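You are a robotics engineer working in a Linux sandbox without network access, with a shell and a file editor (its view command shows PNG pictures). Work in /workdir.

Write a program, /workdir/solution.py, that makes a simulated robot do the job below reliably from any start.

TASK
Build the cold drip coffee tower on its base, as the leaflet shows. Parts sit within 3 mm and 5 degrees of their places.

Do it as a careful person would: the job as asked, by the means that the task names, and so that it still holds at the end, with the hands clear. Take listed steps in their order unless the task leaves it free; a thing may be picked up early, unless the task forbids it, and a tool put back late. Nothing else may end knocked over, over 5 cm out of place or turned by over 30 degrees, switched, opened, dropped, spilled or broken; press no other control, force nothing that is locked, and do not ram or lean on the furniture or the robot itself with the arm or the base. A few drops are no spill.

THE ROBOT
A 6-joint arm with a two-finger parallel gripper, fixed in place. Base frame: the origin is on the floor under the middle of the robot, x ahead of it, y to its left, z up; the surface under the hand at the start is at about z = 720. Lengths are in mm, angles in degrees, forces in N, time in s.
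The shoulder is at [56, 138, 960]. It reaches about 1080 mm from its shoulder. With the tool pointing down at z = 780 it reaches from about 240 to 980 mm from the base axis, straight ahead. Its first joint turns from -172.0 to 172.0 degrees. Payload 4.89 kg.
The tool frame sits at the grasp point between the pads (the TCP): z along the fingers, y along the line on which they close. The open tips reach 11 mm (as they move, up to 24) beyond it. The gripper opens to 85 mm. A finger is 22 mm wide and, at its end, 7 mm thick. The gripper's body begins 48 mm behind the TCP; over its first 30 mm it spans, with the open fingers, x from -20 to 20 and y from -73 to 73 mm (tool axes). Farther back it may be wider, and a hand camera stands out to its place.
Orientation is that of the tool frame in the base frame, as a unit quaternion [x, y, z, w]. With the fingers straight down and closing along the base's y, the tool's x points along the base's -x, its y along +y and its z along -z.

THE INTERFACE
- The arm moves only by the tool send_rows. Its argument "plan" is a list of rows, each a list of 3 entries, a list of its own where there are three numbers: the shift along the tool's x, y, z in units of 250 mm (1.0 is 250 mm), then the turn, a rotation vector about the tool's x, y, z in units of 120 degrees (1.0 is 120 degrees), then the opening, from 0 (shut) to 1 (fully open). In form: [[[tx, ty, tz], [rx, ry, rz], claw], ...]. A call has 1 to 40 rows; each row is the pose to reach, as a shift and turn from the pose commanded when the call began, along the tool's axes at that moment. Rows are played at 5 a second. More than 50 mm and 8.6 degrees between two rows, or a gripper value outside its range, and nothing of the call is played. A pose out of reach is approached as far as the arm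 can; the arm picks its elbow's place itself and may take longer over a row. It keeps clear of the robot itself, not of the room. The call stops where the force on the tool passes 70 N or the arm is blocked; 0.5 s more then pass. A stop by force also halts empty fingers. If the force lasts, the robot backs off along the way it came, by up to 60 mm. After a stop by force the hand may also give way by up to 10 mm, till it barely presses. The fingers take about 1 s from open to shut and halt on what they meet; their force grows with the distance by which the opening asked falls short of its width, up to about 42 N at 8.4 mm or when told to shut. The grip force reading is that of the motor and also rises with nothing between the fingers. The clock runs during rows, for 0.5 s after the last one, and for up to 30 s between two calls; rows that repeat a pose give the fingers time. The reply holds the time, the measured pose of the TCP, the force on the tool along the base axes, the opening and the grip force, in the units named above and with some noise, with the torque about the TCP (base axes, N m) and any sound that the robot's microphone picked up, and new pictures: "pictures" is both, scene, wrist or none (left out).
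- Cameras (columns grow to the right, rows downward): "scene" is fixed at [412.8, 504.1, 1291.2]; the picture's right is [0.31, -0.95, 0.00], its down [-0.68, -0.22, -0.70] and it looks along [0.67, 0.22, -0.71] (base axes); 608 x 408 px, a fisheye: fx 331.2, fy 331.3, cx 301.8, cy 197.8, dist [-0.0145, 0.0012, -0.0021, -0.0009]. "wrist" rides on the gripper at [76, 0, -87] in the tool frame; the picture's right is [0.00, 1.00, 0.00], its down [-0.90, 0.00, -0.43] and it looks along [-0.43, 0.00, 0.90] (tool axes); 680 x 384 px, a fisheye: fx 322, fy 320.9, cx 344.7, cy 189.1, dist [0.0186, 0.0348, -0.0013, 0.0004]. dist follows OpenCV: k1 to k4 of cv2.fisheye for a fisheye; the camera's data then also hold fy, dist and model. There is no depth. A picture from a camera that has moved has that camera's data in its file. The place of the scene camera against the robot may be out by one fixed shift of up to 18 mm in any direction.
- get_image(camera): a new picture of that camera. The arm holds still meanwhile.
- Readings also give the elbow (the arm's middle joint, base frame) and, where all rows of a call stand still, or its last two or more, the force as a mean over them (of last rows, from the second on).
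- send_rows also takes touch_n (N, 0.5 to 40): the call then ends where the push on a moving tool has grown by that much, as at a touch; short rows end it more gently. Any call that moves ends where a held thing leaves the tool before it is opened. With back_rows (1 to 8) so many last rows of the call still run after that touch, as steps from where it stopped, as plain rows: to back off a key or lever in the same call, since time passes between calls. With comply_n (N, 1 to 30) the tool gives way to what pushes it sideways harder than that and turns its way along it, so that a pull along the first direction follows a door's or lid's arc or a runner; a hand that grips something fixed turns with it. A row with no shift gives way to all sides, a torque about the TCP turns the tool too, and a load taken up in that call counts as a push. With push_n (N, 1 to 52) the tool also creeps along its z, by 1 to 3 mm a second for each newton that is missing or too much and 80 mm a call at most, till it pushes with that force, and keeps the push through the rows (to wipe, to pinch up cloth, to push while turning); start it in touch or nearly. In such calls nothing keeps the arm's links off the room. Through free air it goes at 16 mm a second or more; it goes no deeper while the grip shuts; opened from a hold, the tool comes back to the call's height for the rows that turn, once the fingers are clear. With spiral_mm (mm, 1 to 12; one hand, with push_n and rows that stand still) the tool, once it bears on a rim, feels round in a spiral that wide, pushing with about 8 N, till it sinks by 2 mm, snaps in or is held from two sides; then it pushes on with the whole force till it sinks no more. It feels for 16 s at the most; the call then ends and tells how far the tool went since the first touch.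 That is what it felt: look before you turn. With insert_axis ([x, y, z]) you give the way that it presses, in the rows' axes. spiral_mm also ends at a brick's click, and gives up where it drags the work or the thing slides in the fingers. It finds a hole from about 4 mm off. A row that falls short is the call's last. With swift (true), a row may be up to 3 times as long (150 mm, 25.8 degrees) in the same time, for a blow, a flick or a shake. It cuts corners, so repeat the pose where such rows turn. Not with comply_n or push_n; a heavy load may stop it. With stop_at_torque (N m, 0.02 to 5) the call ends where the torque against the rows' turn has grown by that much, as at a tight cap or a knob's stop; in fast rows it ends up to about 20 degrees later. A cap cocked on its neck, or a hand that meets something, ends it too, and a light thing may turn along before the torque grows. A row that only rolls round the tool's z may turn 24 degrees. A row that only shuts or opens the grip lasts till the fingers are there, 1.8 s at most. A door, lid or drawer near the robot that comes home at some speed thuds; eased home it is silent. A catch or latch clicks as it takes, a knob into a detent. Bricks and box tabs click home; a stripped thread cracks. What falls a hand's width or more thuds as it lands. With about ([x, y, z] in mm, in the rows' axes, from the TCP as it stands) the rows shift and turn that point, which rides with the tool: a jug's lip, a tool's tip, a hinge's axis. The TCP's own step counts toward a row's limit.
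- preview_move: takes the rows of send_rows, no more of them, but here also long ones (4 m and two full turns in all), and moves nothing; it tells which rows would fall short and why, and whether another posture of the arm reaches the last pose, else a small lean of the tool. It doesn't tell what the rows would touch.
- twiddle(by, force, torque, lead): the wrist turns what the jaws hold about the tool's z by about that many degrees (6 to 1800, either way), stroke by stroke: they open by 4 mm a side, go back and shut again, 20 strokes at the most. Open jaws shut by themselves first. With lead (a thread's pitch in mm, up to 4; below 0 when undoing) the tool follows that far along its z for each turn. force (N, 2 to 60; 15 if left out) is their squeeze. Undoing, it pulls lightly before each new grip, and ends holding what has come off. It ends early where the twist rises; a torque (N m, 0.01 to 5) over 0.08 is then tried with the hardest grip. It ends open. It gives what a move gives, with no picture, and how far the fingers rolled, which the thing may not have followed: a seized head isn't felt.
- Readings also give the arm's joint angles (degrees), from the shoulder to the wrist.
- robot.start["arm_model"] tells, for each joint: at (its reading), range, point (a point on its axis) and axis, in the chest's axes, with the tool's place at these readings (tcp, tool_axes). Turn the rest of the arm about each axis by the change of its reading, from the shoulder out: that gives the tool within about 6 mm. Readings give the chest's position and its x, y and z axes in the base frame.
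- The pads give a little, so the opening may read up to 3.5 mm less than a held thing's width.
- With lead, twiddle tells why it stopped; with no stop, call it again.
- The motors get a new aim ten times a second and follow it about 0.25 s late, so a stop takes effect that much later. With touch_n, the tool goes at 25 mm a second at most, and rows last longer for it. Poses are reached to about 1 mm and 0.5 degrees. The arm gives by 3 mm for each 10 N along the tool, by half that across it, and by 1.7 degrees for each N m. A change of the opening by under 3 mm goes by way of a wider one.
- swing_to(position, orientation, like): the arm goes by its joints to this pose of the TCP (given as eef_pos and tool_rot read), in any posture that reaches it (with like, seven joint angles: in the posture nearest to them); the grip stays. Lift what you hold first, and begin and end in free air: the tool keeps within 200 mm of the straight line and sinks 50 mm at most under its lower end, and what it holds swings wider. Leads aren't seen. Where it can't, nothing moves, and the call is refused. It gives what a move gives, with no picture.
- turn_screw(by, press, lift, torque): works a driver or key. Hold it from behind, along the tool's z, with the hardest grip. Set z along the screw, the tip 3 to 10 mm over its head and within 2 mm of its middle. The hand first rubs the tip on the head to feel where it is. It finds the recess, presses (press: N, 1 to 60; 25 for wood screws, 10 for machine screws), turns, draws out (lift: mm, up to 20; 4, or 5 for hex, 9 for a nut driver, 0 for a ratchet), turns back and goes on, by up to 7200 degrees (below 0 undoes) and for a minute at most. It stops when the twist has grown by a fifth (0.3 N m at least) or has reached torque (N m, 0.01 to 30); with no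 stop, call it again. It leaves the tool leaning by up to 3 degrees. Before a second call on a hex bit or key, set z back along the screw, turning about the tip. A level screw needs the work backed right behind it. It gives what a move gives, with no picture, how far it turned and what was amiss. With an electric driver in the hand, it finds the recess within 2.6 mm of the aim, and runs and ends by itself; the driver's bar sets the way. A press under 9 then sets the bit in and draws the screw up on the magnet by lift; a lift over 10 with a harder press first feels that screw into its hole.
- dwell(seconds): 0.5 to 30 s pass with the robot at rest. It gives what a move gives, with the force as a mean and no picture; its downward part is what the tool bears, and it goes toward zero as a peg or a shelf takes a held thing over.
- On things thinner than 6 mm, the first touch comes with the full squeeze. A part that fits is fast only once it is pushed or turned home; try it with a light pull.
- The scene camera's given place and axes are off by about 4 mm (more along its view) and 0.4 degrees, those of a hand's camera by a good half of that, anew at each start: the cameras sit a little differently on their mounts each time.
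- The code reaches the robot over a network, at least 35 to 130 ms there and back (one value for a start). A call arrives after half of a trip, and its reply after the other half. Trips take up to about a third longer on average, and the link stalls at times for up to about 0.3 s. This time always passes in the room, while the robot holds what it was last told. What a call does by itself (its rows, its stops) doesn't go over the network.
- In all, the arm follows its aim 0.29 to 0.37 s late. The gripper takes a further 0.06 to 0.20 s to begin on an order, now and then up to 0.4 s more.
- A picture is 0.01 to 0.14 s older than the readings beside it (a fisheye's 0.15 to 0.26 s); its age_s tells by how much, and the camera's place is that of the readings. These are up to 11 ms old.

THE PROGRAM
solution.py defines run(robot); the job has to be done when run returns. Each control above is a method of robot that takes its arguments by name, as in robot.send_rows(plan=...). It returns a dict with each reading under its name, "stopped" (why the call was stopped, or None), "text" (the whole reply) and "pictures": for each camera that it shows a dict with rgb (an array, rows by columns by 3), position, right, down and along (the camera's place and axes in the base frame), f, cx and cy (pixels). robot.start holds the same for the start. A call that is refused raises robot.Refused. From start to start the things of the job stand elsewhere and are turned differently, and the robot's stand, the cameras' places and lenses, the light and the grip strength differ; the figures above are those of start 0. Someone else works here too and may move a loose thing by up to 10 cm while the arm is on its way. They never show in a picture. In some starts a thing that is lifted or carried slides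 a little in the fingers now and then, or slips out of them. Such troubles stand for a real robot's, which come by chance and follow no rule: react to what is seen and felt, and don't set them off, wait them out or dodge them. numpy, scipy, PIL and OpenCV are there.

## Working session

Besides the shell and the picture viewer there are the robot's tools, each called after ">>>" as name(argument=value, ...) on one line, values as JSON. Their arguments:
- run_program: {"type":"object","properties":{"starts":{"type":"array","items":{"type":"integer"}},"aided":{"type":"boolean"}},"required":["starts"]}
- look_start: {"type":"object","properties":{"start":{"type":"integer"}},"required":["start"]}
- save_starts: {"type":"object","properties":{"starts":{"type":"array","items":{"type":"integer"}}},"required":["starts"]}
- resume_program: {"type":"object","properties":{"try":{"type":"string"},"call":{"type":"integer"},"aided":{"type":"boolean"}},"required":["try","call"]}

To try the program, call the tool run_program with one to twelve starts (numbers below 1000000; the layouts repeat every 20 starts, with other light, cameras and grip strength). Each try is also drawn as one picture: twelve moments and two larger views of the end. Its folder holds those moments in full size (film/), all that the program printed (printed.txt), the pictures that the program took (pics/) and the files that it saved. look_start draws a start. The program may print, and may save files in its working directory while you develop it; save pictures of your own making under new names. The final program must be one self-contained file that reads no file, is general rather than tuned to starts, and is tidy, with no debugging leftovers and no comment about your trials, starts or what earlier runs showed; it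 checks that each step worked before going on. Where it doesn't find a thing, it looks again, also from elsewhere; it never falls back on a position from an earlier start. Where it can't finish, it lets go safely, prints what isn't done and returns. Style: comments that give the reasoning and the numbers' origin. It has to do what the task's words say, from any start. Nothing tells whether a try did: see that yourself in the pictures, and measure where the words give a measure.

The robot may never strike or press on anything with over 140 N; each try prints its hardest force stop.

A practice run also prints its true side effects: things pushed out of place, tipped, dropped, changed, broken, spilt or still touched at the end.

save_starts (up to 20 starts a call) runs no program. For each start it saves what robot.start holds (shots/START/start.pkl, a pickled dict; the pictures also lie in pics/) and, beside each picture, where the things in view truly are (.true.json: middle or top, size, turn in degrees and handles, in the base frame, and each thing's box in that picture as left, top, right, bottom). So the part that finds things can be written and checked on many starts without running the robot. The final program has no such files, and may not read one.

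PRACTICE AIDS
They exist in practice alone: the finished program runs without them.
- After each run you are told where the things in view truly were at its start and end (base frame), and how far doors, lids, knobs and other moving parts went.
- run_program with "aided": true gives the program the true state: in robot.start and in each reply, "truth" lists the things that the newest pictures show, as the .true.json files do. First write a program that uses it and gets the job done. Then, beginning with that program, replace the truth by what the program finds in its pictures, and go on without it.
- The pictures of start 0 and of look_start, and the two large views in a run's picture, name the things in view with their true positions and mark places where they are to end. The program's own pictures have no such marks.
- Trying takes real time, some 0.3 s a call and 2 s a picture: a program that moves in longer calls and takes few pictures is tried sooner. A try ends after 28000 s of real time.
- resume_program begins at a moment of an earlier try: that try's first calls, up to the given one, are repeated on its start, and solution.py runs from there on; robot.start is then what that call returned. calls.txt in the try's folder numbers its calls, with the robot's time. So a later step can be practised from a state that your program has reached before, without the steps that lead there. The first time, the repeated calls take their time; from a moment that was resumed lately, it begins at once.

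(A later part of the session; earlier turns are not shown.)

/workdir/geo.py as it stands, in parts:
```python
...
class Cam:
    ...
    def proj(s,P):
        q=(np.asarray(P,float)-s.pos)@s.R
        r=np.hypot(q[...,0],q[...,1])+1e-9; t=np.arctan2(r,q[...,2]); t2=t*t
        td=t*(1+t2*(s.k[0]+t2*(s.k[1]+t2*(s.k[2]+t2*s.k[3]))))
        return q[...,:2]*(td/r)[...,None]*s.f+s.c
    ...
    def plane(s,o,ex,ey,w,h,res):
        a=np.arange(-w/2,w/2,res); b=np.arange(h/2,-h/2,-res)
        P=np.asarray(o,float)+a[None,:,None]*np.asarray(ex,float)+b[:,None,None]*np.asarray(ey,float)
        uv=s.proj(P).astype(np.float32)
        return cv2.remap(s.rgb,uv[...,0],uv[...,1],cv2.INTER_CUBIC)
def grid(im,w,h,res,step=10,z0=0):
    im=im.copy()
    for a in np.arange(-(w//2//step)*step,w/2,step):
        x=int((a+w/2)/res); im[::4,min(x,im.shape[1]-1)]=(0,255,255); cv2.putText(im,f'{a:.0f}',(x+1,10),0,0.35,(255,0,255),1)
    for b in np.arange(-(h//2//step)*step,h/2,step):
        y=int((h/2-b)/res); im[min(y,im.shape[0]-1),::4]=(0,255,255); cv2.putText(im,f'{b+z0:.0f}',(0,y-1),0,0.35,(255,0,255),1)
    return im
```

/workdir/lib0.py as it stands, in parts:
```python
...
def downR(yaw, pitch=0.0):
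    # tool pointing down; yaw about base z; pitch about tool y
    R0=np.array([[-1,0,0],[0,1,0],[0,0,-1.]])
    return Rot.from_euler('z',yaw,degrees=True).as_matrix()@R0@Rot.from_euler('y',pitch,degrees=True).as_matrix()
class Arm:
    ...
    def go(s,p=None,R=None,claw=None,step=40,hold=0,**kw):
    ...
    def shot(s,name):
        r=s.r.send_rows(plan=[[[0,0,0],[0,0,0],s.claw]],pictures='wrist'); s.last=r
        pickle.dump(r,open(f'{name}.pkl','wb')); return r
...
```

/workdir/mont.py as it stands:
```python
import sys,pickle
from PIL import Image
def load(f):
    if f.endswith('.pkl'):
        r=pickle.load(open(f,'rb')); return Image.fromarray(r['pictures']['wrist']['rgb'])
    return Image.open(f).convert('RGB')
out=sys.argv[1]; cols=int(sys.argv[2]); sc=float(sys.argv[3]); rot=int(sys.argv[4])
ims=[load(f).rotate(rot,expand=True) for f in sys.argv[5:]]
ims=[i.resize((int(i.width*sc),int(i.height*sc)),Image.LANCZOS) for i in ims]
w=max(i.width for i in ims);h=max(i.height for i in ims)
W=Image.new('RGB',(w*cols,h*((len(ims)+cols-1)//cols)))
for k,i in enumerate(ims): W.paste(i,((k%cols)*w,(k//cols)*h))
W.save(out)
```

View /workdir/v/a.png

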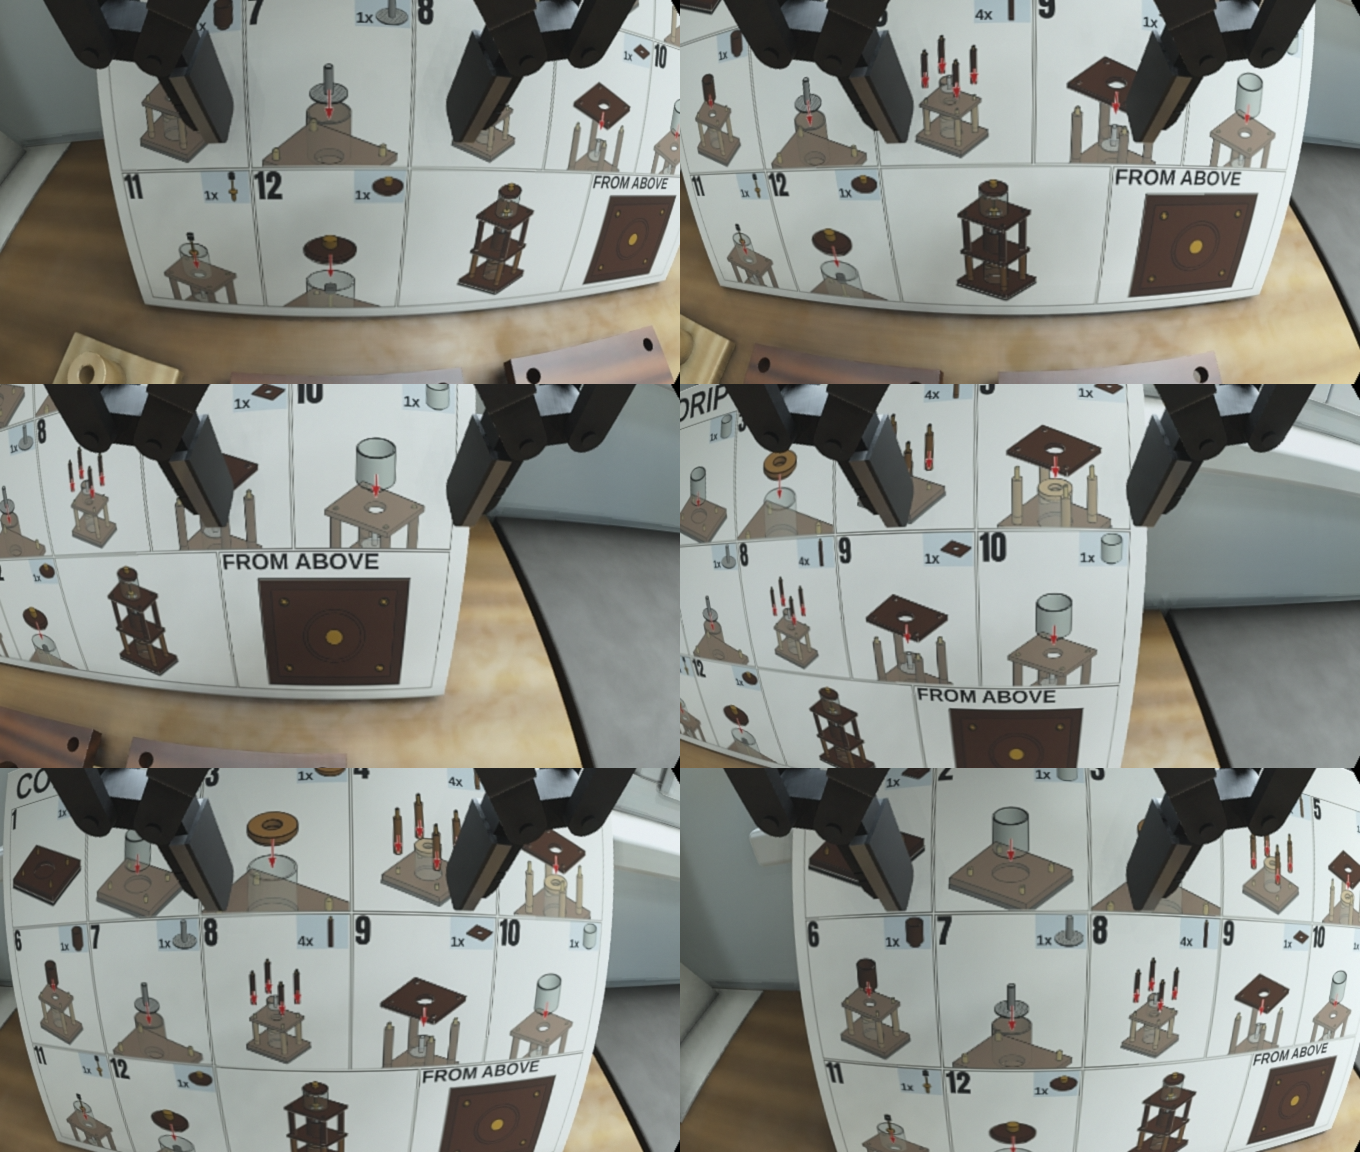

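>>> run_program(starts=[0])

```text
start 0: the program ran to its end; ended at 133 s after 84 calls; force stops 0; side effects: none; picture: runs/004_start0/film.png
truly, at the start (base frame, mm): tower base middle [628.0, 375.0, 737.0], turned -37.0 degrees; pale post middle [415.0, 553.0, 786.0], turned -53.0 degrees; pale post middle [488.0, 544.0, 786.0], turned -53.0 degrees; pale post middle [498.0, 617.0, 786.0], turned -53.0 degrees; pale post middle [571.0, 607.0, 786.0], turned -53.0 degrees; holed deck middle [678.0, 532.0, 737.0], turned -44.0 degrees; dark post middle [447.0, 512.0, 786.0], turned -53.0 degrees; dark post middle [457.0, 585.0, 786.0], turned -53.0 degrees; dark post middle [529.0, 575.0, 786.0], turned -53.0 degrees; dark post middle [539.0, 648.0, 786.0], turned -53.0 degrees; holed deck middle [790.0, 423.0, 737.0], turned -44.0 degrees; catch glass middle [859.0, 235.0, 753.0], turned -143.0 degrees; cork ring middle [732.0, 255.0, 727.0], turned -16.0 degrees; coffee chamber middle [423.0, 340.0, 758.0], turned 53.0 degrees; drip spreader middle [562.0, 492.0, 740.0], turned 39.0 degrees; water reservoir middle [652.0, 153.0, 757.0], turned 75.0 degrees
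truly, at the end (base frame, mm): tower base middle [628.0, 375.0, 737.0], turned -37.0 degrees; pale post middle [415.0, 553.0, 786.0], turned -53.0 degrees; pale post middle [488.0, 544.0, 786.0], turned -53.0 degrees; pale post middle [498.0, 617.0, 786.0], turned -53.0 degrees; pale post middle [571.0, 607.0, 786.0], turned -53.0 degrees; holed deck middle [678.0, 532.0, 737.0], turned -44.0 degrees; dark post middle [452.0, 521.0, 787.0], turned -54.0 degrees; dark post middle [457.0, 585.0, 786.0], turned -53.0 degrees; dark post middle [529.0, 575.0, 786.0], turned -53.0 degrees; dark post middle [539.0, 648.0, 786.0], turned -53.0 degrees; holed deck middle [790.0, 423.0, 737.0], turned -44.0 degrees; catch glass middle [859.0, 235.0, 753.0], turned -143.0 degrees; cork ring middle [732.0, 255.0, 727.0], turned -16.0 degrees; coffee chamber middle [423.0, 340.0, 758.0], turned 53.0 degrees; drip spreader middle [562.0, 492.0, 740.0], turned 39.0 degrees; water reservoir middle [652.0, 153.0, 757.0], turned 75.0 degrees
valve0 [-0.2 -0.8 -0.4]
valve1 [ 0.  -0.1  0.4]
valve2 [ 0.5 -0.8 -0.4]
holder0 [ 0.1 -0.9 -0.7]
lid0 [-0.5 -0.3  0.5]
lid1 [-0.2  0.  -0.6]
res0 [-0.1  0.6 -1. ]
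res1 [ 0.3 -0.4 -0.8]
cork0 [ 0.6 -2.2 -0.4]
cork1 [-1.   0.3 -0.1]
glass0 [-16.6  -4.2  69.1]
glass1 [-0.2  0.2  1.6]
cham0 [ 1.1 -0.9 -2. ]
cham1 [ 0.4 -0.6  0.6]
spr0 [-0.7  0.   0.4]
spr1 [ 0.6  0.7 -0. ]
post0 [ 0.3 -0.8  0.8]
post1 [-0.6 -0.5  0.6]
deck0 [-0.3 -0.7 -0. ]
deck1 [-0.4  0.4  0.4]
base1 [-0.2  0.   2. ]
```

```bash
cd /workdir; cat > meas.py <<'E'
from geo import *
from PIL import Image
R='runs/004_start0/'
def side(name,ctr,w,h,res,zc):
    c=Cam(R+name+'.pkl'); d=np.array(ctr[:2])-c.pos[:2]; d/=np.linalg.norm(d)
    return grid(c.plane([ctr[0],ctr[1],720+zc],[d[1],-d[0],0],[0,0,1],w,h,res),w,h,res,10,zc)
def top(name,ctr,z,w,h,res,yaw=0):
    c=Cam(R+name+'.pkl'); a=np.radians(yaw)
    return grid(c.plane([ctr[0],ctr[1],720+z],[np.cos(a),np.sin(a),0],[-np.sin(a),np.cos(a),0],w,h,res),w,h,res)
def sheet(ims,cols,out):
    w=max(i.shape[1] for i in ims);h=max(i.shape[0] for i in ims)
    W=Image.new('RGB',(w*cols,h*((len(ims)+cols-1)//cols)))
    for k,i in enumerate(ims): W.paste(Image.fromarray(i),((k%cols)*w,(k//cols)*h))
    W.save(out)
if __name__=='__main__':
    sheet([side('res1',[652,153],100,120,.25,40),side('cham1',[423,340],100,120,.25,40),side('glass1',[859,235],100,120,.25,40),
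       side('lid1',[480,242],100,120,.25,30),side('cork1',[732,255],100,120,.25,30),side('spr1',[562,492],100,120,.25,30)],3,'v/a.png')
    sheet([top('valve0',[365,465],7,100,60,.15,-31),top('valve2',[365,465],7,100,60,.15,-31),top('valve1',[365,465],7,100,60,.15,-31),top('holder0',[601,658],28,100,60,.15,-53)],2,'v/b.png')
E
python3 meas.py
```

```text
(no output)
```

View /workdir/v/a.png

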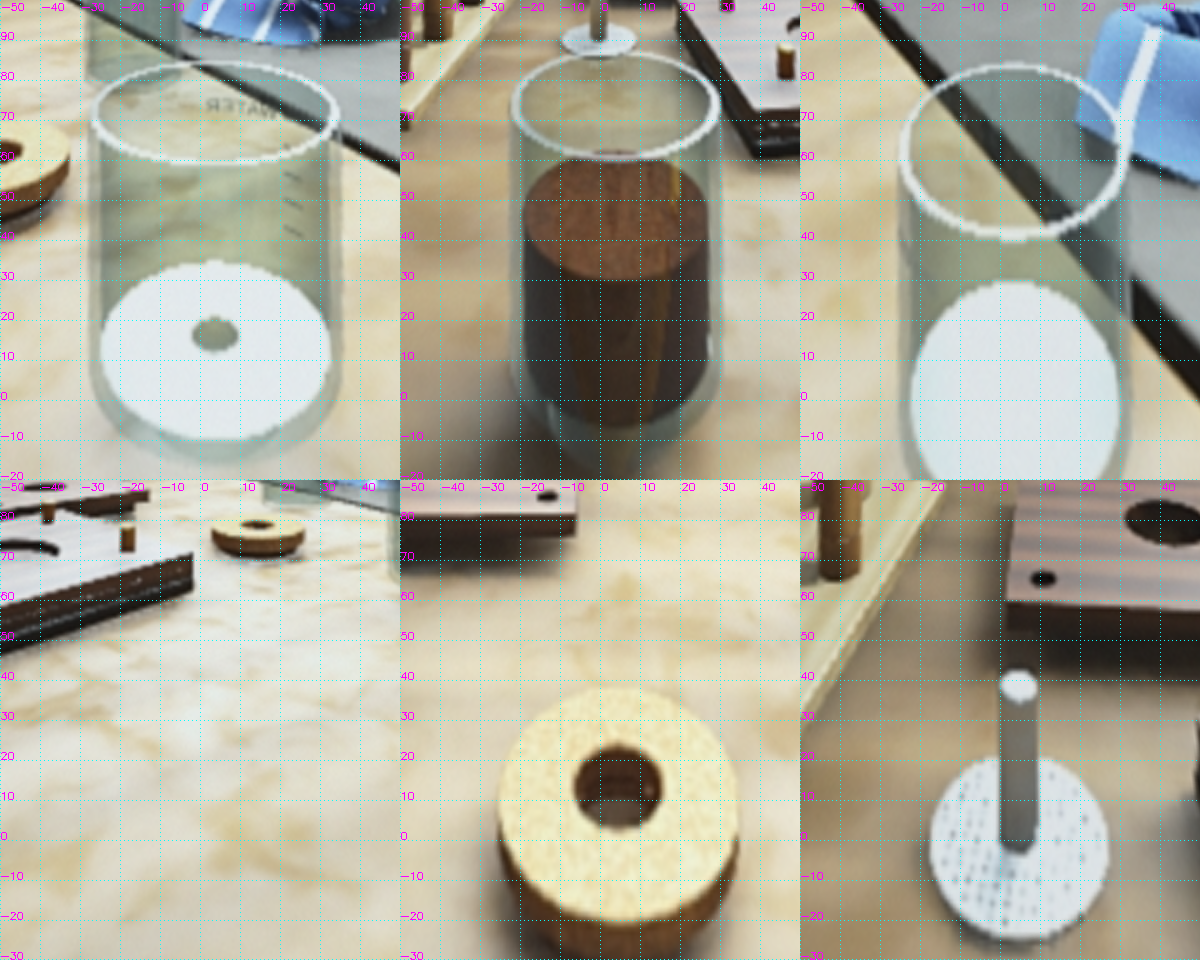

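View /workdir/v/b.png

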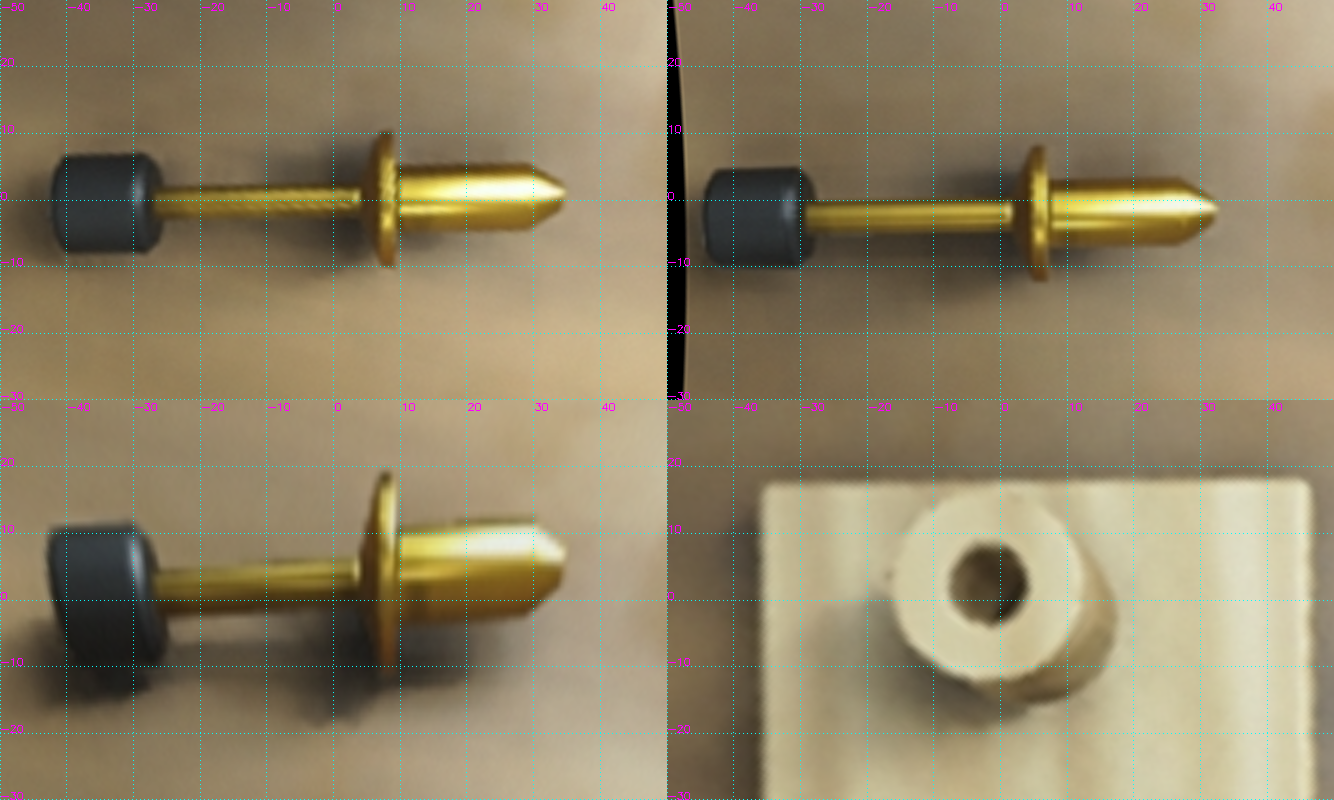

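```bash
cd /workdir; R=runs/004_start0; python3 mont.py v/a.png 2 1 180 $R/lid0.pkl $R/lid1.pkl $R/post0.pkl $R/post1.pkl $R/deck0.pkl $R/deck1.pkl $R/base1.pkl $R/holder0.pkl
```

```text
(no output)
```

View /workdir/v/a.png

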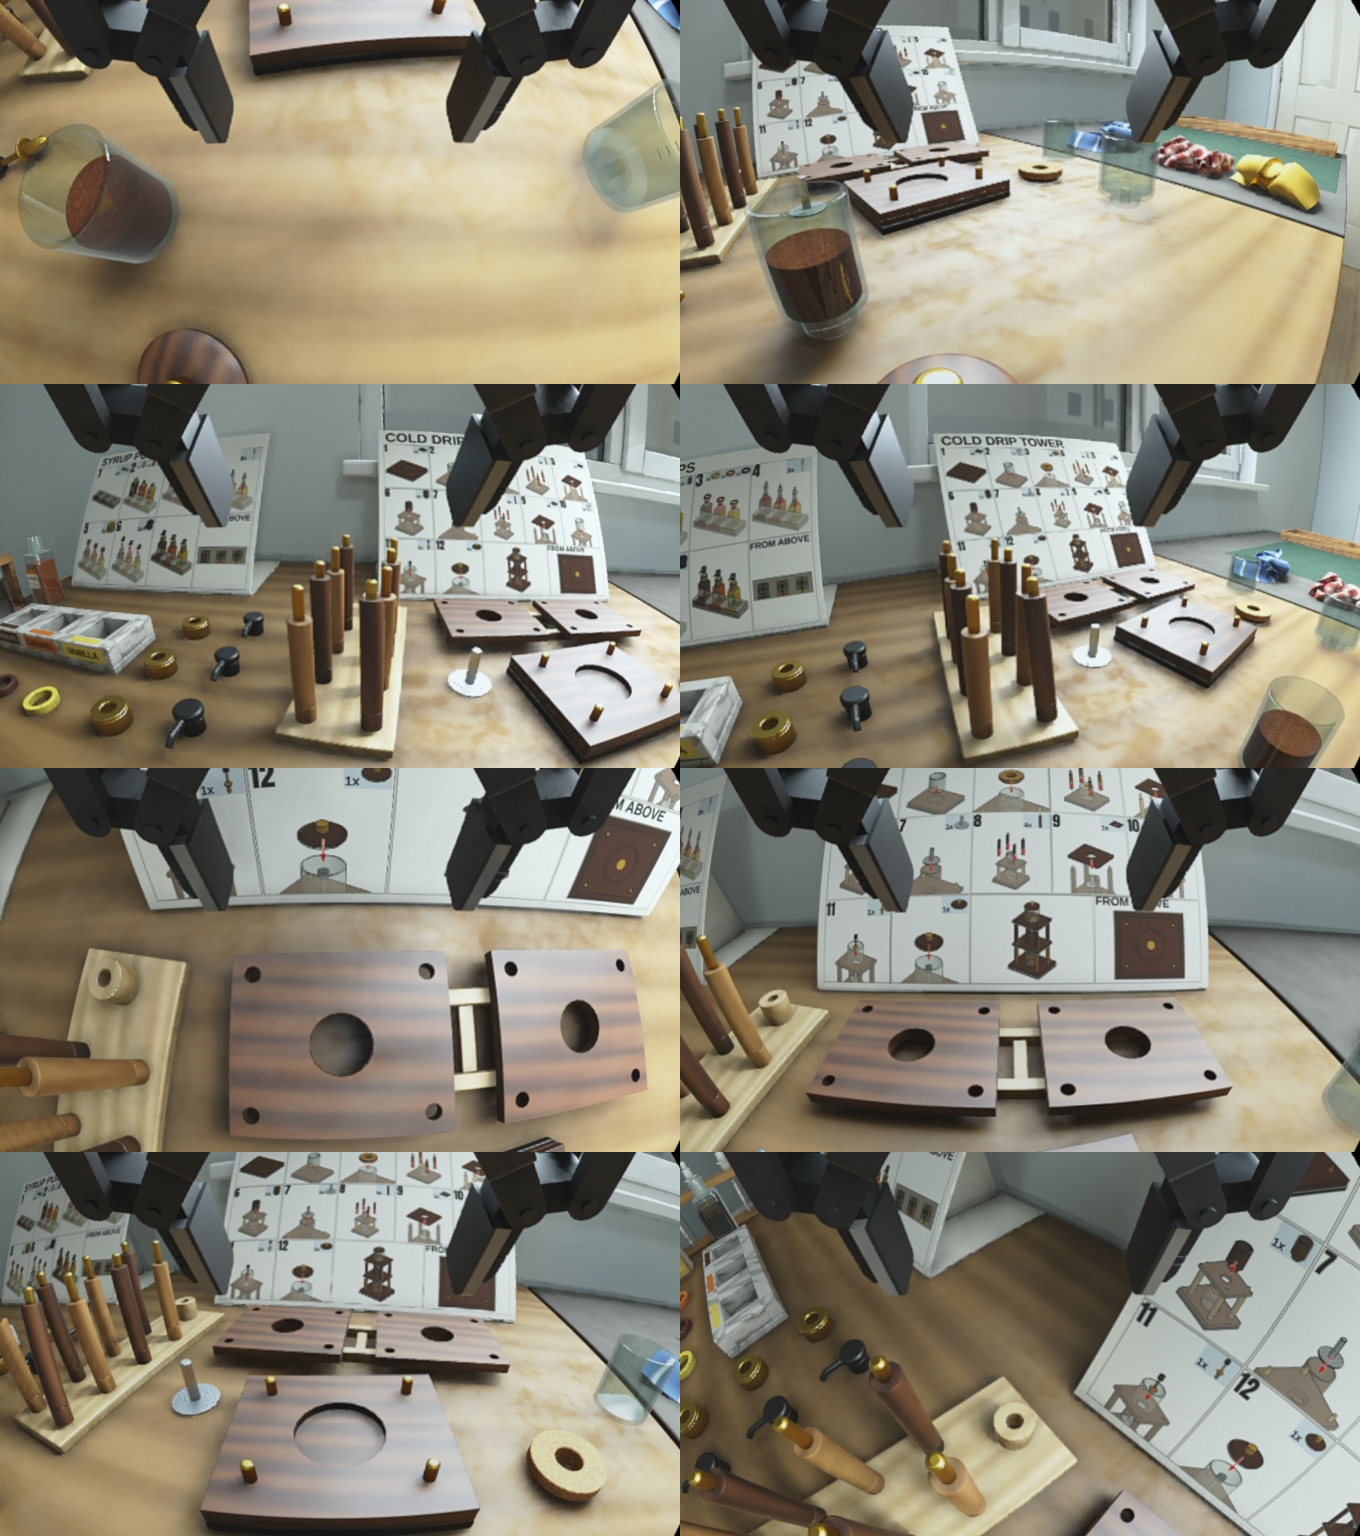

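```bash
cd /workdir; python3 - <<'E'
from geo import *
import glob
np.set_printoptions(suppress=True,precision=2,linewidth=200)
for f in sorted(glob.glob('runs/003_start0/c??.pkl'))+sorted(glob.glob('runs/004_start0/*0.pkl')):
    c=Cam(f); d=c.pos-c.tp-c.tR@np.array([76,0,-87.])
    print(f[-10:],c.tR.T@(c.pos-c.tp), d, Rot.from_matrix(c.tR.T@c.R).as_euler('xyz',degrees=True),c.tp,c.r['joint angles'])
print(c.r['tool_rot'],c.r['eef_pos'], c.r['pictures']['wrist']['right'])
print(c.r['text'])
E
R=runs/003_start0; python3 mont.py v/a.png 3 0.7 180 $R/c??.pkl
```

```text
t0/c00.pkl [ 75.17  -1.04 -86.61] [ 1.27 -0.21 -0.52] [-25.38   0.01  90.  ] [648.8 395.9 869.4] [24.3, 41.2, 0.0, 72.3, 104.3, 93.6, -20.3]
t0/c01.pkl [ 74.72  -0.52 -86.45] [ 1.17 -0.52 -0.76] [-25.42   0.07  90.02] [657.4 374.5 870.2] [19.9, 39.9, 0.0, 74.3, 104.8, 86.6, 19.8]
t0/c02.pkl [ 74.95   0.1  -86.51] [ 0.74 -0.61 -0.66] [-25.44  -0.02  89.99] [649.2 353.3 868.9] [16.6, 35.1, 0.0, 84.3, 114.5, 81.3, 61.2]
t0/c03.pkl [ 75.48   0.91 -86.4 ] [ 0.82 -0.56 -0.69] [-25.43  -0.04  90.07] [622.2 345.8 868.9] [16.5, 28.7, 0.0, 97.7, 130.7, 81.0, 116.7]
t0/c04.pkl [ 74.63   0.14 -86.78] [ 0.86 -0.65 -0.88] [-25.53  -0.08  90.05] [682.  321.5 870.6] [8.1, 41.7, 0.0, 73.1, 95.8, 66.3, 49.0]
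t0/c05.pkl [ 75.22  -0.94 -86.44] [ 0.95 -0.38 -0.87] [-25.43   0.04  90.03] [681.9 429.1 871. ] [27.2, 64.8, 0.0, 27.1, 63.1, 98.7, -15.6]
t0/c06.pkl [ 75.61  -1.01 -86.16] [ 1.18 -0.25 -0.66] [-25.45   0.01  90.03] [585.9 335.2 890. ] [16.4, 20.4, 0.0, 113.3, 151.4, 80.8, -27.1]
t0/c07.pkl [ 76.45  -1.12 -86.25] [ 1.2  -0.38 -0.66] [-25.6    0.05  89.92] [622.5 402.9 879.5] [27.9, 36.1, 0.0, 81.2, 114.3, 99.7, -71.8]
t0/c08.pkl [ 76.29   0.08 -86.24] [ 0.32 -0.27 -0.7 ] [-25.51   0.08  89.96] [602.8 388.9 879.5] [27.2, 30.1, 0.0, 93.8, 129.3, 98.5, -123.3]
t0/c09.pkl [ 76.32  -0.48 -86.13] [ 0.49  0.   -0.92] [-25.47   0.13  90.  ] [642.5 295.3 954.3] [9.3, 23.1, 0.0, 91.4, 114.3, 74.9, -91.0]
t0/c10.pkl [ 75.45  -1.12 -86.28] [ 1.09 -0.5  -0.8 ] [-25.48  -0.02  89.98] [ 632.7  380.5 1037.2] [23.7, 32.3, 0.0, 61.7, 84.7, 93.8, -21.1]
t0/c11.pkl [ 74.87  -0.65 -86.11] [ 1.32 -0.65 -0.57] [-25.39   0.06  89.99] [562.5 375.  928.4] [27.0, 19.5, 0.0, 104.8, 137.5, 96.7, 26.2]
/cham0.pkl [ 75.34  -1.06 -86.69] [ 1.17 -0.33 -0.42] [-25.46   0.05  90.03] [465.1 380.2 839.2] [30.3, 25.3, 0.0, 104.2, 119.7, 92.4, -14.6]
/cork0.pkl [ 75.65  -0.63 -86.32] [ 0.61 -0.29 -0.73] [-25.51   0.01  90.  ] [773.9 294.  800.9] [14.0, 53.5, 0.0, 60.5, 105.6, 95.1, -30.6]
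/deck0.pkl [ 75.27  -0.63 -86.13] [ 0.84 -0.05 -0.98] [-25.44  -0.05  89.98] [718.9 572.5 821.4] [32.7, 78.6, 0.0, 6.7, 75.2, 92.0, -12.0]
glass0.pkl [ 74.82  -0.74 -86.41] [ 1.24 -0.48 -0.73] [-25.33  -0.09  89.91] [899.7 241.  910.3] [7.1, 73.6, 0.0, 4.2, 71.4, 89.5, -5.4]
older0.pkl [ 76.42  -0.79 -86.2 ] [ 0.8  -0.27 -0.86] [-25.57   0.07  90.03] [601.1 666.5 882.5] [39.7, 52.8, 0.0, 53.2, 112.6, 82.2, -49.9]
0/lid0.pkl [ 75.29  -1.06 -86.26] [ 1.15 -0.35 -0.85] [-25.47   0.1   90.  ] [520.9 283.1 791.8] [19.2, 28.4, 0.0, 108.9, 128.2, 94.3, -25.4]
/post0.pkl [ 76.03  -0.89 -86.12] [ 1.07 -0.11 -0.65] [-25.4    0.05  90.02] [387.8 478.4 907.5] [38.6, 19.5, 0.0, 134.1, 197.8, 81.5, -8.2]
0/res0.pkl [ 74.82  -0.65 -86.64] [ 1.2  -0.45 -0.56] [-25.39  -0.06  89.99] [709.  163.7 840.2] [3.1, 38.0, 0.0, 82.6, 110.8, 91.3, -6.8]
0/spr0.pkl [ 75.32  -1.26 -86.3 ] [ 1.29 -0.5  -0.8 ] [-25.44   0.06  90.02] [602.4 533.1 821.6] [35.0, 51.2, 0.0, 61.3, 102.5, 91.9, -10.0]
valve0.pkl [ 75.18  -1.08 -86.42] [ 1.27 -0.27 -0.71] [-25.44  -0.03  89.96] [406.  505.5 775.9] [43.1, 37.0, 0.0, 96.1, 123.1, 90.3, -1.8]
[-0.38, 0.921, -0.033, -0.081] [406.0, 505.5, 775.9] [-0.71  0.71  0.  ]
t: 6.9
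eef_pos: [406.0, 505.5, 775.9]
tool_rot: [-0.38, 0.921, -0.033, -0.081]
contact_force: [0.3, 0.1, 0.0]
mean force: [-0.34, -0.04, 0.15]
torque: [-0.01, -0.01, 0.0]
width: 85.1
grip_force: 0.1
joint angles: [43.1, 37.0, 0.0, 96.1, 123.1, 90.3, -1.8]
elbow: [244.6, 176.3, 1298.8]
joints allow a turn about the tool's z of: [170.0, -170.0]
chest position: [0.1, -0.1, 959.9]
chest axes: [[1.0, 0.0, 0.0], [0.0, 1.0, 0.0], [0.0, 0.0, 1.0]]
```

View /workdir/v/a.png

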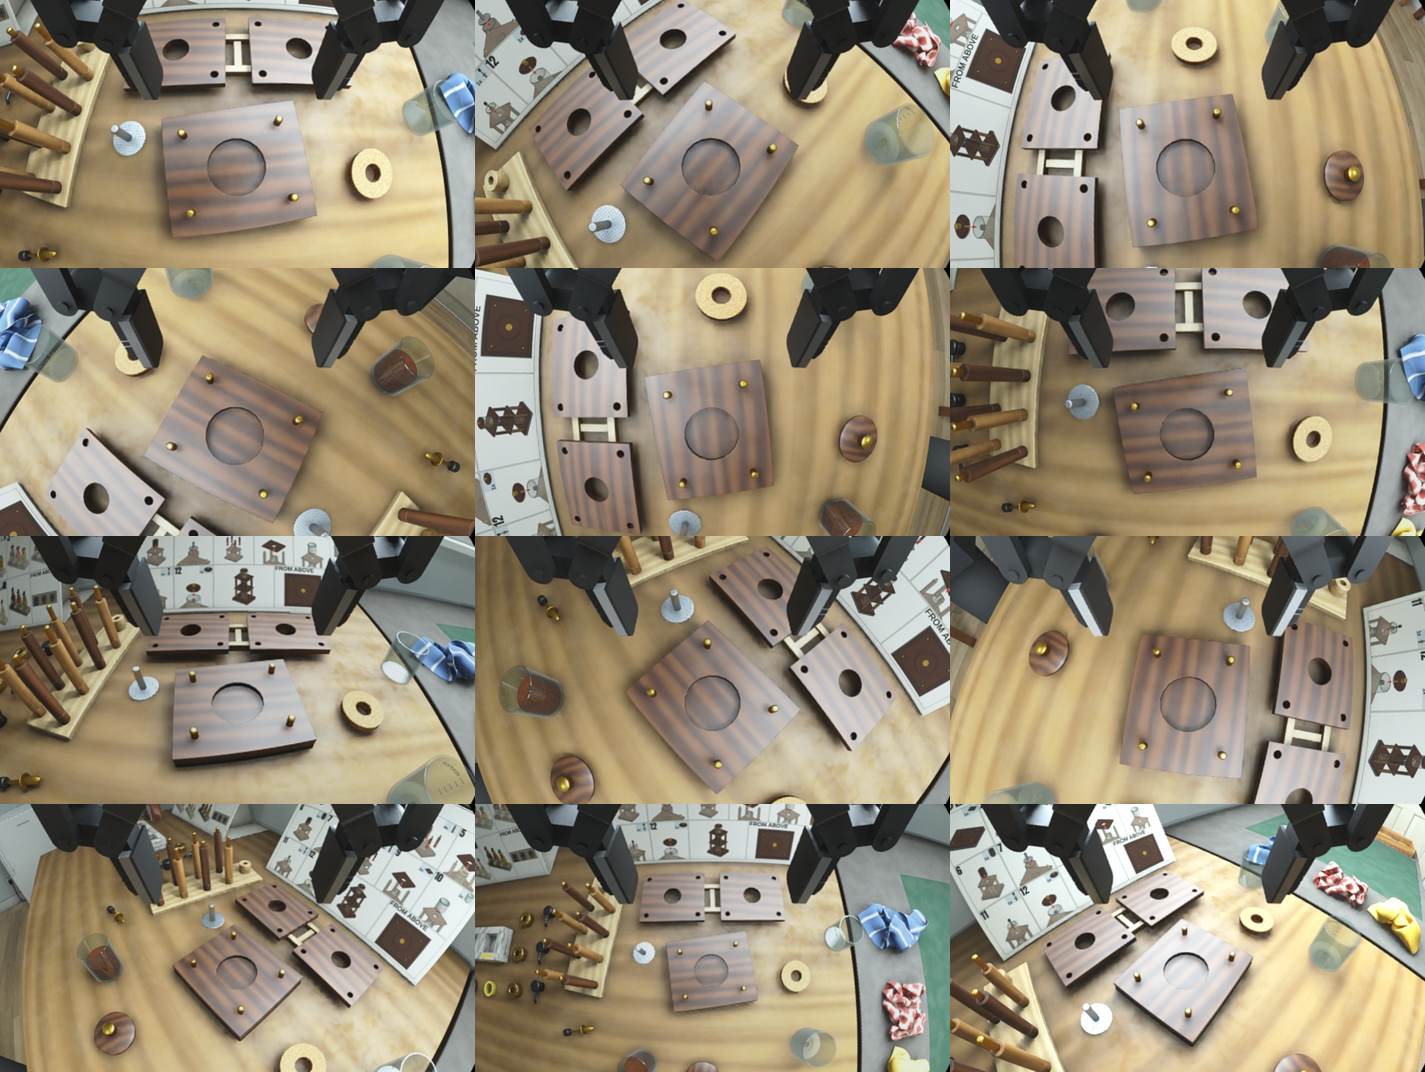

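```bash
cd /workdir; python3 - <<'E'
from meas import *
import meas
ims=[top('deck0',[678,532],22,150,130,.22,-44)]
meas.R='runs/003_start0/'
ims.append(top('c00',[628,375],22,170,150,.25,-37))
sheet(ims,2,'v/a.png')
meas.R='runs/004_start0/'
sheet([side('post0',[415,553],60,150,.2,65),side('post1',[415,553],60,150,.2,65),side('post0',[447,512],60,150,.2,65),side('base1',[628-50*np.cos(np.radians(-37))+40*np.sin(np.radians(-37)),375-50*np.sin(np.radians(-37))-40*np.cos(np.radians(-37))],60,150,.2,30)],4,'v/b.png')
E
```

```text
(no output)
```

View /workdir/v/a.png

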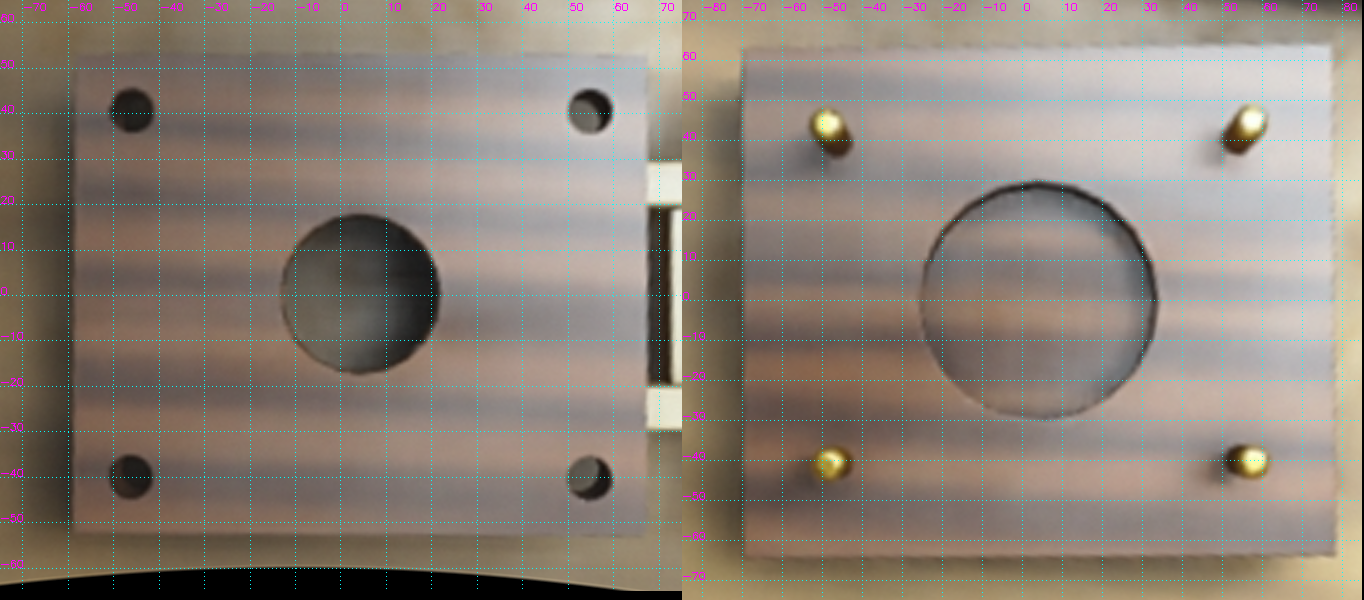

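View /workdir/v/b.png

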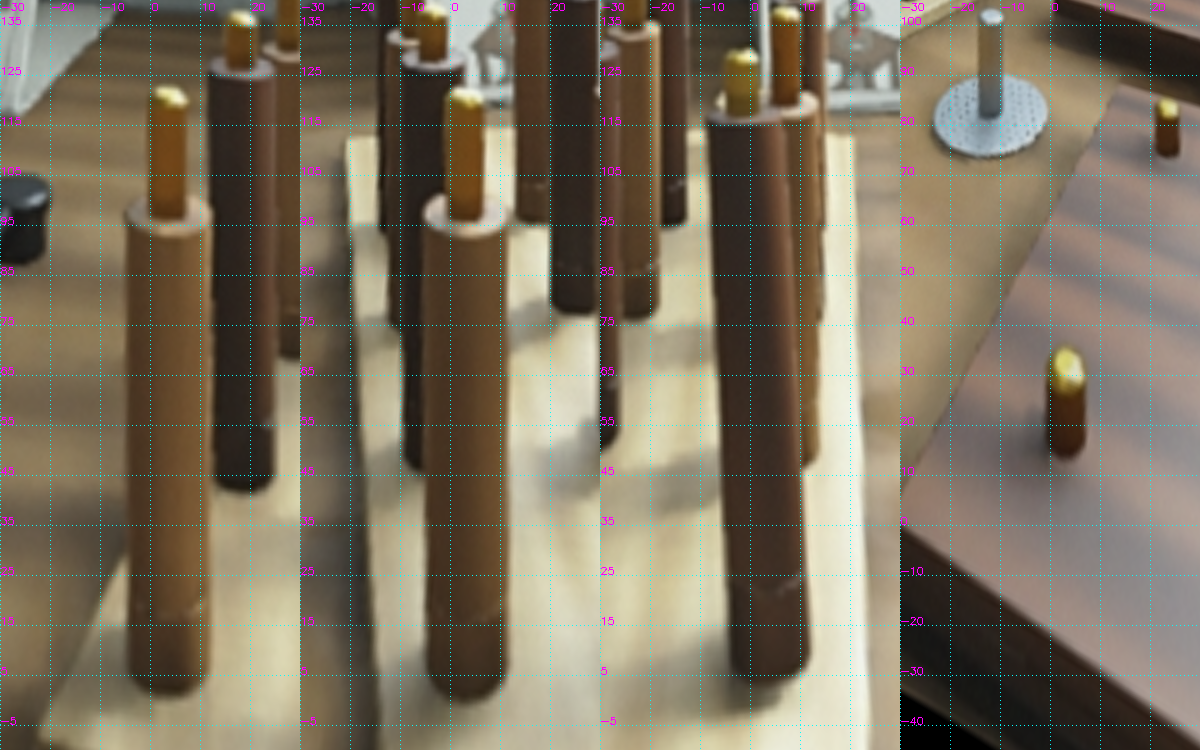

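```bash
cd /workdir; cat > ba.py <<'E'
from geo import *
import glob,sys
from scipy.optimize import least_squares
np.set_printoptions(suppress=True,precision=2,linewidth=200)
T0=np.array([76,0,-87.]); 
cams=[Cam(f) for f in sorted(glob.glob('runs/003_start0/c??.pkl'))]
R0=Rot.from_matrix([c.tR.T@c.R for c in cams]).mean().as_matrix(); print(Rot.from_matrix(R0).as_euler('xyz',degrees=True))
for c in cams:
    u,_,vt=np.linalg.svd(c.R); c.R=u@vt
    c.pos0=c.pos.copy(); c.R0=c.R.copy(); c.img=cv2.GaussianBlur(c.rgb.astype(np.float32),(0,0),0.6)
    g=c.rgb.max(2); m=(g<75).astype(np.uint8); m[:230]=0
    m=cv2.morphologyEx(m,cv2.MORPH_OPEN,np.ones((7,7))); c.mask=cv2.dilate(m,np.ones((19,19)))
def circ(x,y,r,n):
    a=np.arange(n)*2*np.pi/n; return np.c_[x+r*np.cos(a),y+r*np.sin(a),0*a],np.c_[-np.sin(a),np.cos(a),0*a]
def rect(w,h,n=12):
    t=np.linspace(-.9,.9,n);P=[];T=[]
    for s in(1,-1):
        P+=[np.c_[t*w,0*t+s*h,0*t],np.c_[0*t+s*w,t*h,0*t]];T+=[np.tile([-s,0,0],(n,1)),np.tile([0,s,0],(n,1))]
    return np.vstack(P),np.vstack(T)
def place(PT,x):
    R=Rot.from_euler('z',x[3],degrees=True).as_matrix(); return PT[0]@R.T+x[:3],PT[1]@R.T
def cat(L): return np.vstack([a for a,b in L]),np.vstack([b for a,b in L])
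def model(x):
    g=x[6:]
    d=cat([circ(0,0,g[12],32)]+[circ(a*g[14],b*g[15],g[13],12) for a in(1,-1) for b in (1,-1)])
    return cat([place(d,g[0:4]),place(d,g[4:8])])
def setcam(x,mode):
    dR=Rot.from_rotvec(x[3:6],degrees=True).as_matrix()
    for c in cams:
        if mode=='cam': tR=c.R0@R0.T; c.pos=c.pos0+tR@x[:3]; c.R=tR@dR@R0
        elif mode=='tool': c.pos=c.tp+c.tR@(T0+x[:3]); c.R=c.tR@dR@R0
        else: tR=c.R0@R0.T; c.pos=c.tp+tR@(T0+x[:3]); c.R=tR@dR@R0
def meas(c,P,T,reach):
    uv=c.proj(P); t=c.proj(P+T*.1)-uv; t/=np.linalg.norm(t,axis=1)[:,None]; n=np.c_[t[:,1],-t[:,0]]
    n*=-1
    s=np.arange(-reach-1,reach+1.01,.25); q=(uv[:,None]+s[None,:,None]*n[:,None]).astype(np.float32)
    pr=cv2.remap(c.img,q[...,0],q[...,1],cv2.INTER_CUBIC).mean(2)
    g=pr[:,4:]-pr[:,:-4]; s=s[2:-2]; k=np.clip(g.argmax(1),2,len(s)-3); i=np.arange(len(k))
    a,b,cc=g[i,k-2],g[i,k],g[i,k+2]; off=s[k]+.5*np.clip(.5*(a-cc)/(a-2*b+cc-1e-6),-1,1)
    ok=(uv[:,0]>8)&(uv[:,0]<672)&(uv[:,1]>8)&(uv[:,1]<376)&(b>12)
    ok&=c.mask[np.clip(uv[:,1].astype(int),0,383),np.clip(uv[:,0].astype(int),0,679)]==0
    return uv+off[:,None]*n,n,ok
for mode in('cam','tool','mix'):
  for fixg in (0,1):
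    x=np.r_[0,0,0,0,0,0,678,532,742,-44,790,423,742,-44,0,0,0,0,17.5,4.7,50,40.]
    for reach in(7,6,4,3,2,2):
        setcam(x,mode); P,T=model(x); M=[meas(c,P,T,reach) for c in cams]
        def res(x,split=False):
            setcam(x,mode); P,T=model(x)
            r=[((c.proj(P)-q)*n).sum(1)[ok] for c,(q,n,ok) in zip(cams,M)]
            return r if split else np.r_[np.concatenate(r),x[14:18],(x[20:]-[50,40])*100*fixg]
        o=least_squares(res,x,loss='soft_l1',f_scale=.3); x=o.x
    print(mode,x[:6],x[6:14],x[18:]); print('  ',np.array([np.median(abs(r)) for r in res(x,True) if len(r)]), np.median(abs(o.fun)))
    print('  sd',np.sqrt(np.diag(np.linalg.inv(o.jac.T@o.jac)))[:6]*.3)
    # per-view shifts
    sh=[]
    for c,(q,n,ok),r in zip(cams,M,res(x,True)):
        if ok.sum()>30: sh.append(least_squares(lambda d:n[ok]@d-r,[0,0],loss='soft_l1',f_scale=.3).x)
    print('  view shifts px',np.array(sh).T)
E
python3 ba.py
```

```text
[-25.46   0.02  90.  ]
cam [-0.23  1.81  4.5  -0.32 -0.25 -0.02] [678.51 529.9  740.87 -44.19 789.57 422.06 740.86 -44.19] [17.17  4.47 49.64 39.71]
   [0.08 0.13 0.11 0.18 0.13 0.32 0.19 0.12 0.23 0.13 0.27 0.16] 0.15599343563592202
  sd [0.12 0.09 0.24 0.01 0.01 0.04]
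  view shifts px [[-0.01 -0.09 -0.03 -0.06 -0.04  0.11  0.09 -0.24 -0.    0.36  0.04]
 [-0.    0.08 -0.05  0.24 -0.06  0.1  -0.06 -0.23 -0.01  0.02 -0.02]]
cam [ 0.44  1.82  3.01 -0.3  -0.29 -0.08] [678.67 530.99 740.89 -44.12 790.57 422.55 740.95 -44.13] [17.29  4.5  50.   40.  ]
   [0.11 0.12 0.09 0.2  0.13 0.24 0.18 0.13 0.23 0.16 0.31 0.15] 0.15840373503500196
  sd [0.07 0.09 0.1  0.01 0.01 0.04]
  view shifts px [[ 0.02 -0.14 -0.07 -0.07 -0.02  0.15  0.11 -0.21 -0.15  0.36  0.18]
 [-0.09  0.03 -0.02  0.29 -0.09  0.06 -0.07 -0.23 -0.02  0.13  0.  ]]
tool [ 0.54  1.75  1.56 -0.41 -0.34  0.34] [679.6  531.63 742.33 -44.53 791.   421.82 742.33 -44.62] [17.36  4.5  50.17 40.18]
   [0.28 0.17 0.22 0.14 0.15 0.09 0.26 0.23 0.2  0.18 0.2  0.16] 0.18516953136685937
  sd [0.13 0.09 0.25 0.02 0.02 0.05]
  view shifts px [[-0.31 -0.    0.01  0.07 -0.14 -0.37 -0.19  0.14  0.32  0.02  0.11]
 [-0.22  0.11 -0.31  0.03  0.04  0.13  0.26 -0.19  0.08  0.17 -0.07]]
tool [ 0.15  1.75  2.37 -0.42 -0.31  0.37] [679.51 531.06 742.29 -44.59 790.46 421.56 742.29 -44.64] [17.3   4.48 50.   40.  ]
   [0.23 0.17 0.21 0.16 0.16 0.17 0.27 0.23 0.19 0.23 0.2  0.16] 0.19230224335458962
  sd [0.08 0.09 0.11 0.02 0.01 0.04]
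  view shifts px [[-0.32  0.06  0.01  0.09 -0.16 -0.38 -0.2   0.14  0.4   0.02  0.06]
 [-0.17  0.13 -0.33  0.01  0.06  0.16  0.25 -0.18  0.09  0.1  -0.09]]
mix [ 0.25  1.62  2.73 -0.37 -0.3   0.12] [678.64 531.45 741.63 -44.35 790.19 422.41 741.64 -44.36] [17.31  4.49 50.03 40.02]
   [0.08 0.15 0.2  0.13 0.13 0.17 0.17 0.17 0.13 0.18 0.24 0.14] 0.1517635952099085
  sd [0.12 0.09 0.24 0.01 0.01 0.04]
  view shifts px [[-0.1  -0.1  -0.04 -0.02 -0.02 -0.04 -0.19  0.04  0.19  0.2   0.03]
 [ 0.06  0.07 -0.23  0.04  0.02  0.04 -0.08 -0.02  0.01  0.09  0.04]]
mix [ 0.2   1.63  2.84 -0.37 -0.3   0.12] [678.61 531.37 741.63 -44.34 790.11 422.39 741.64 -44.36] [17.3   4.49 50.   40.  ]
   [0.1  0.15 0.19 0.12 0.13 0.16 0.17 0.17 0.14 0.18 0.23 0.14] 0.15179250744485598
  sd [0.07 0.09 0.1  0.01 0.01 0.04]
  view shifts px [[-0.09 -0.1  -0.04 -0.03 -0.02 -0.05 -0.19  0.04  0.19  0.21  0.03]
 [ 0.06  0.07 -0.23  0.04  0.02  0.05 -0.09 -0.02  0.01  0.08  0.04]]
```

```bash
cd /workdir; cat lib0.py > solution.py; cat >> solution.py <<'E'
def run(robot):
    a=Arm(robot)
    a.go([540,150,1000],downR(45),hold=1)
    pv=robot.preview_move(plan=[[list(a.R.T@(np.array([413,504,1120])-a.p)/250),[0,0,0],1]]); print(pv)
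    a.go([560,200,1080],downR(110,-75),hold=1); a.shot('cam0')
    a.go([560,200,1080],downR(150,-75),hold=1); a.shot('cam1')
    a.go([480,100,900],downR(45,0),hold=1)
    a.go([480,100,800],downR(45,0),hold=1)
    for w in (85,70,55,40,25,10,0):
        r=a.go([480,100,770],downR(45),claw=w/85,hold=4); a.shot(f'w{w}')
        a.go([480,100,752],hold=1)
        r=a.go([480,100,725],step=3,touch_n=3)
        print(w,r['width'],r['eef_pos'],r['contact_force'],r['t'],r['stopped'])
        r=robot.dwell(seconds=0.5); a.last=r; print('   ',r['eef_pos'],r['contact_force'],r.get('mean force'))
        a.go([480,100,770])
    print(r.keys())
E
```

```text
(no output)
```

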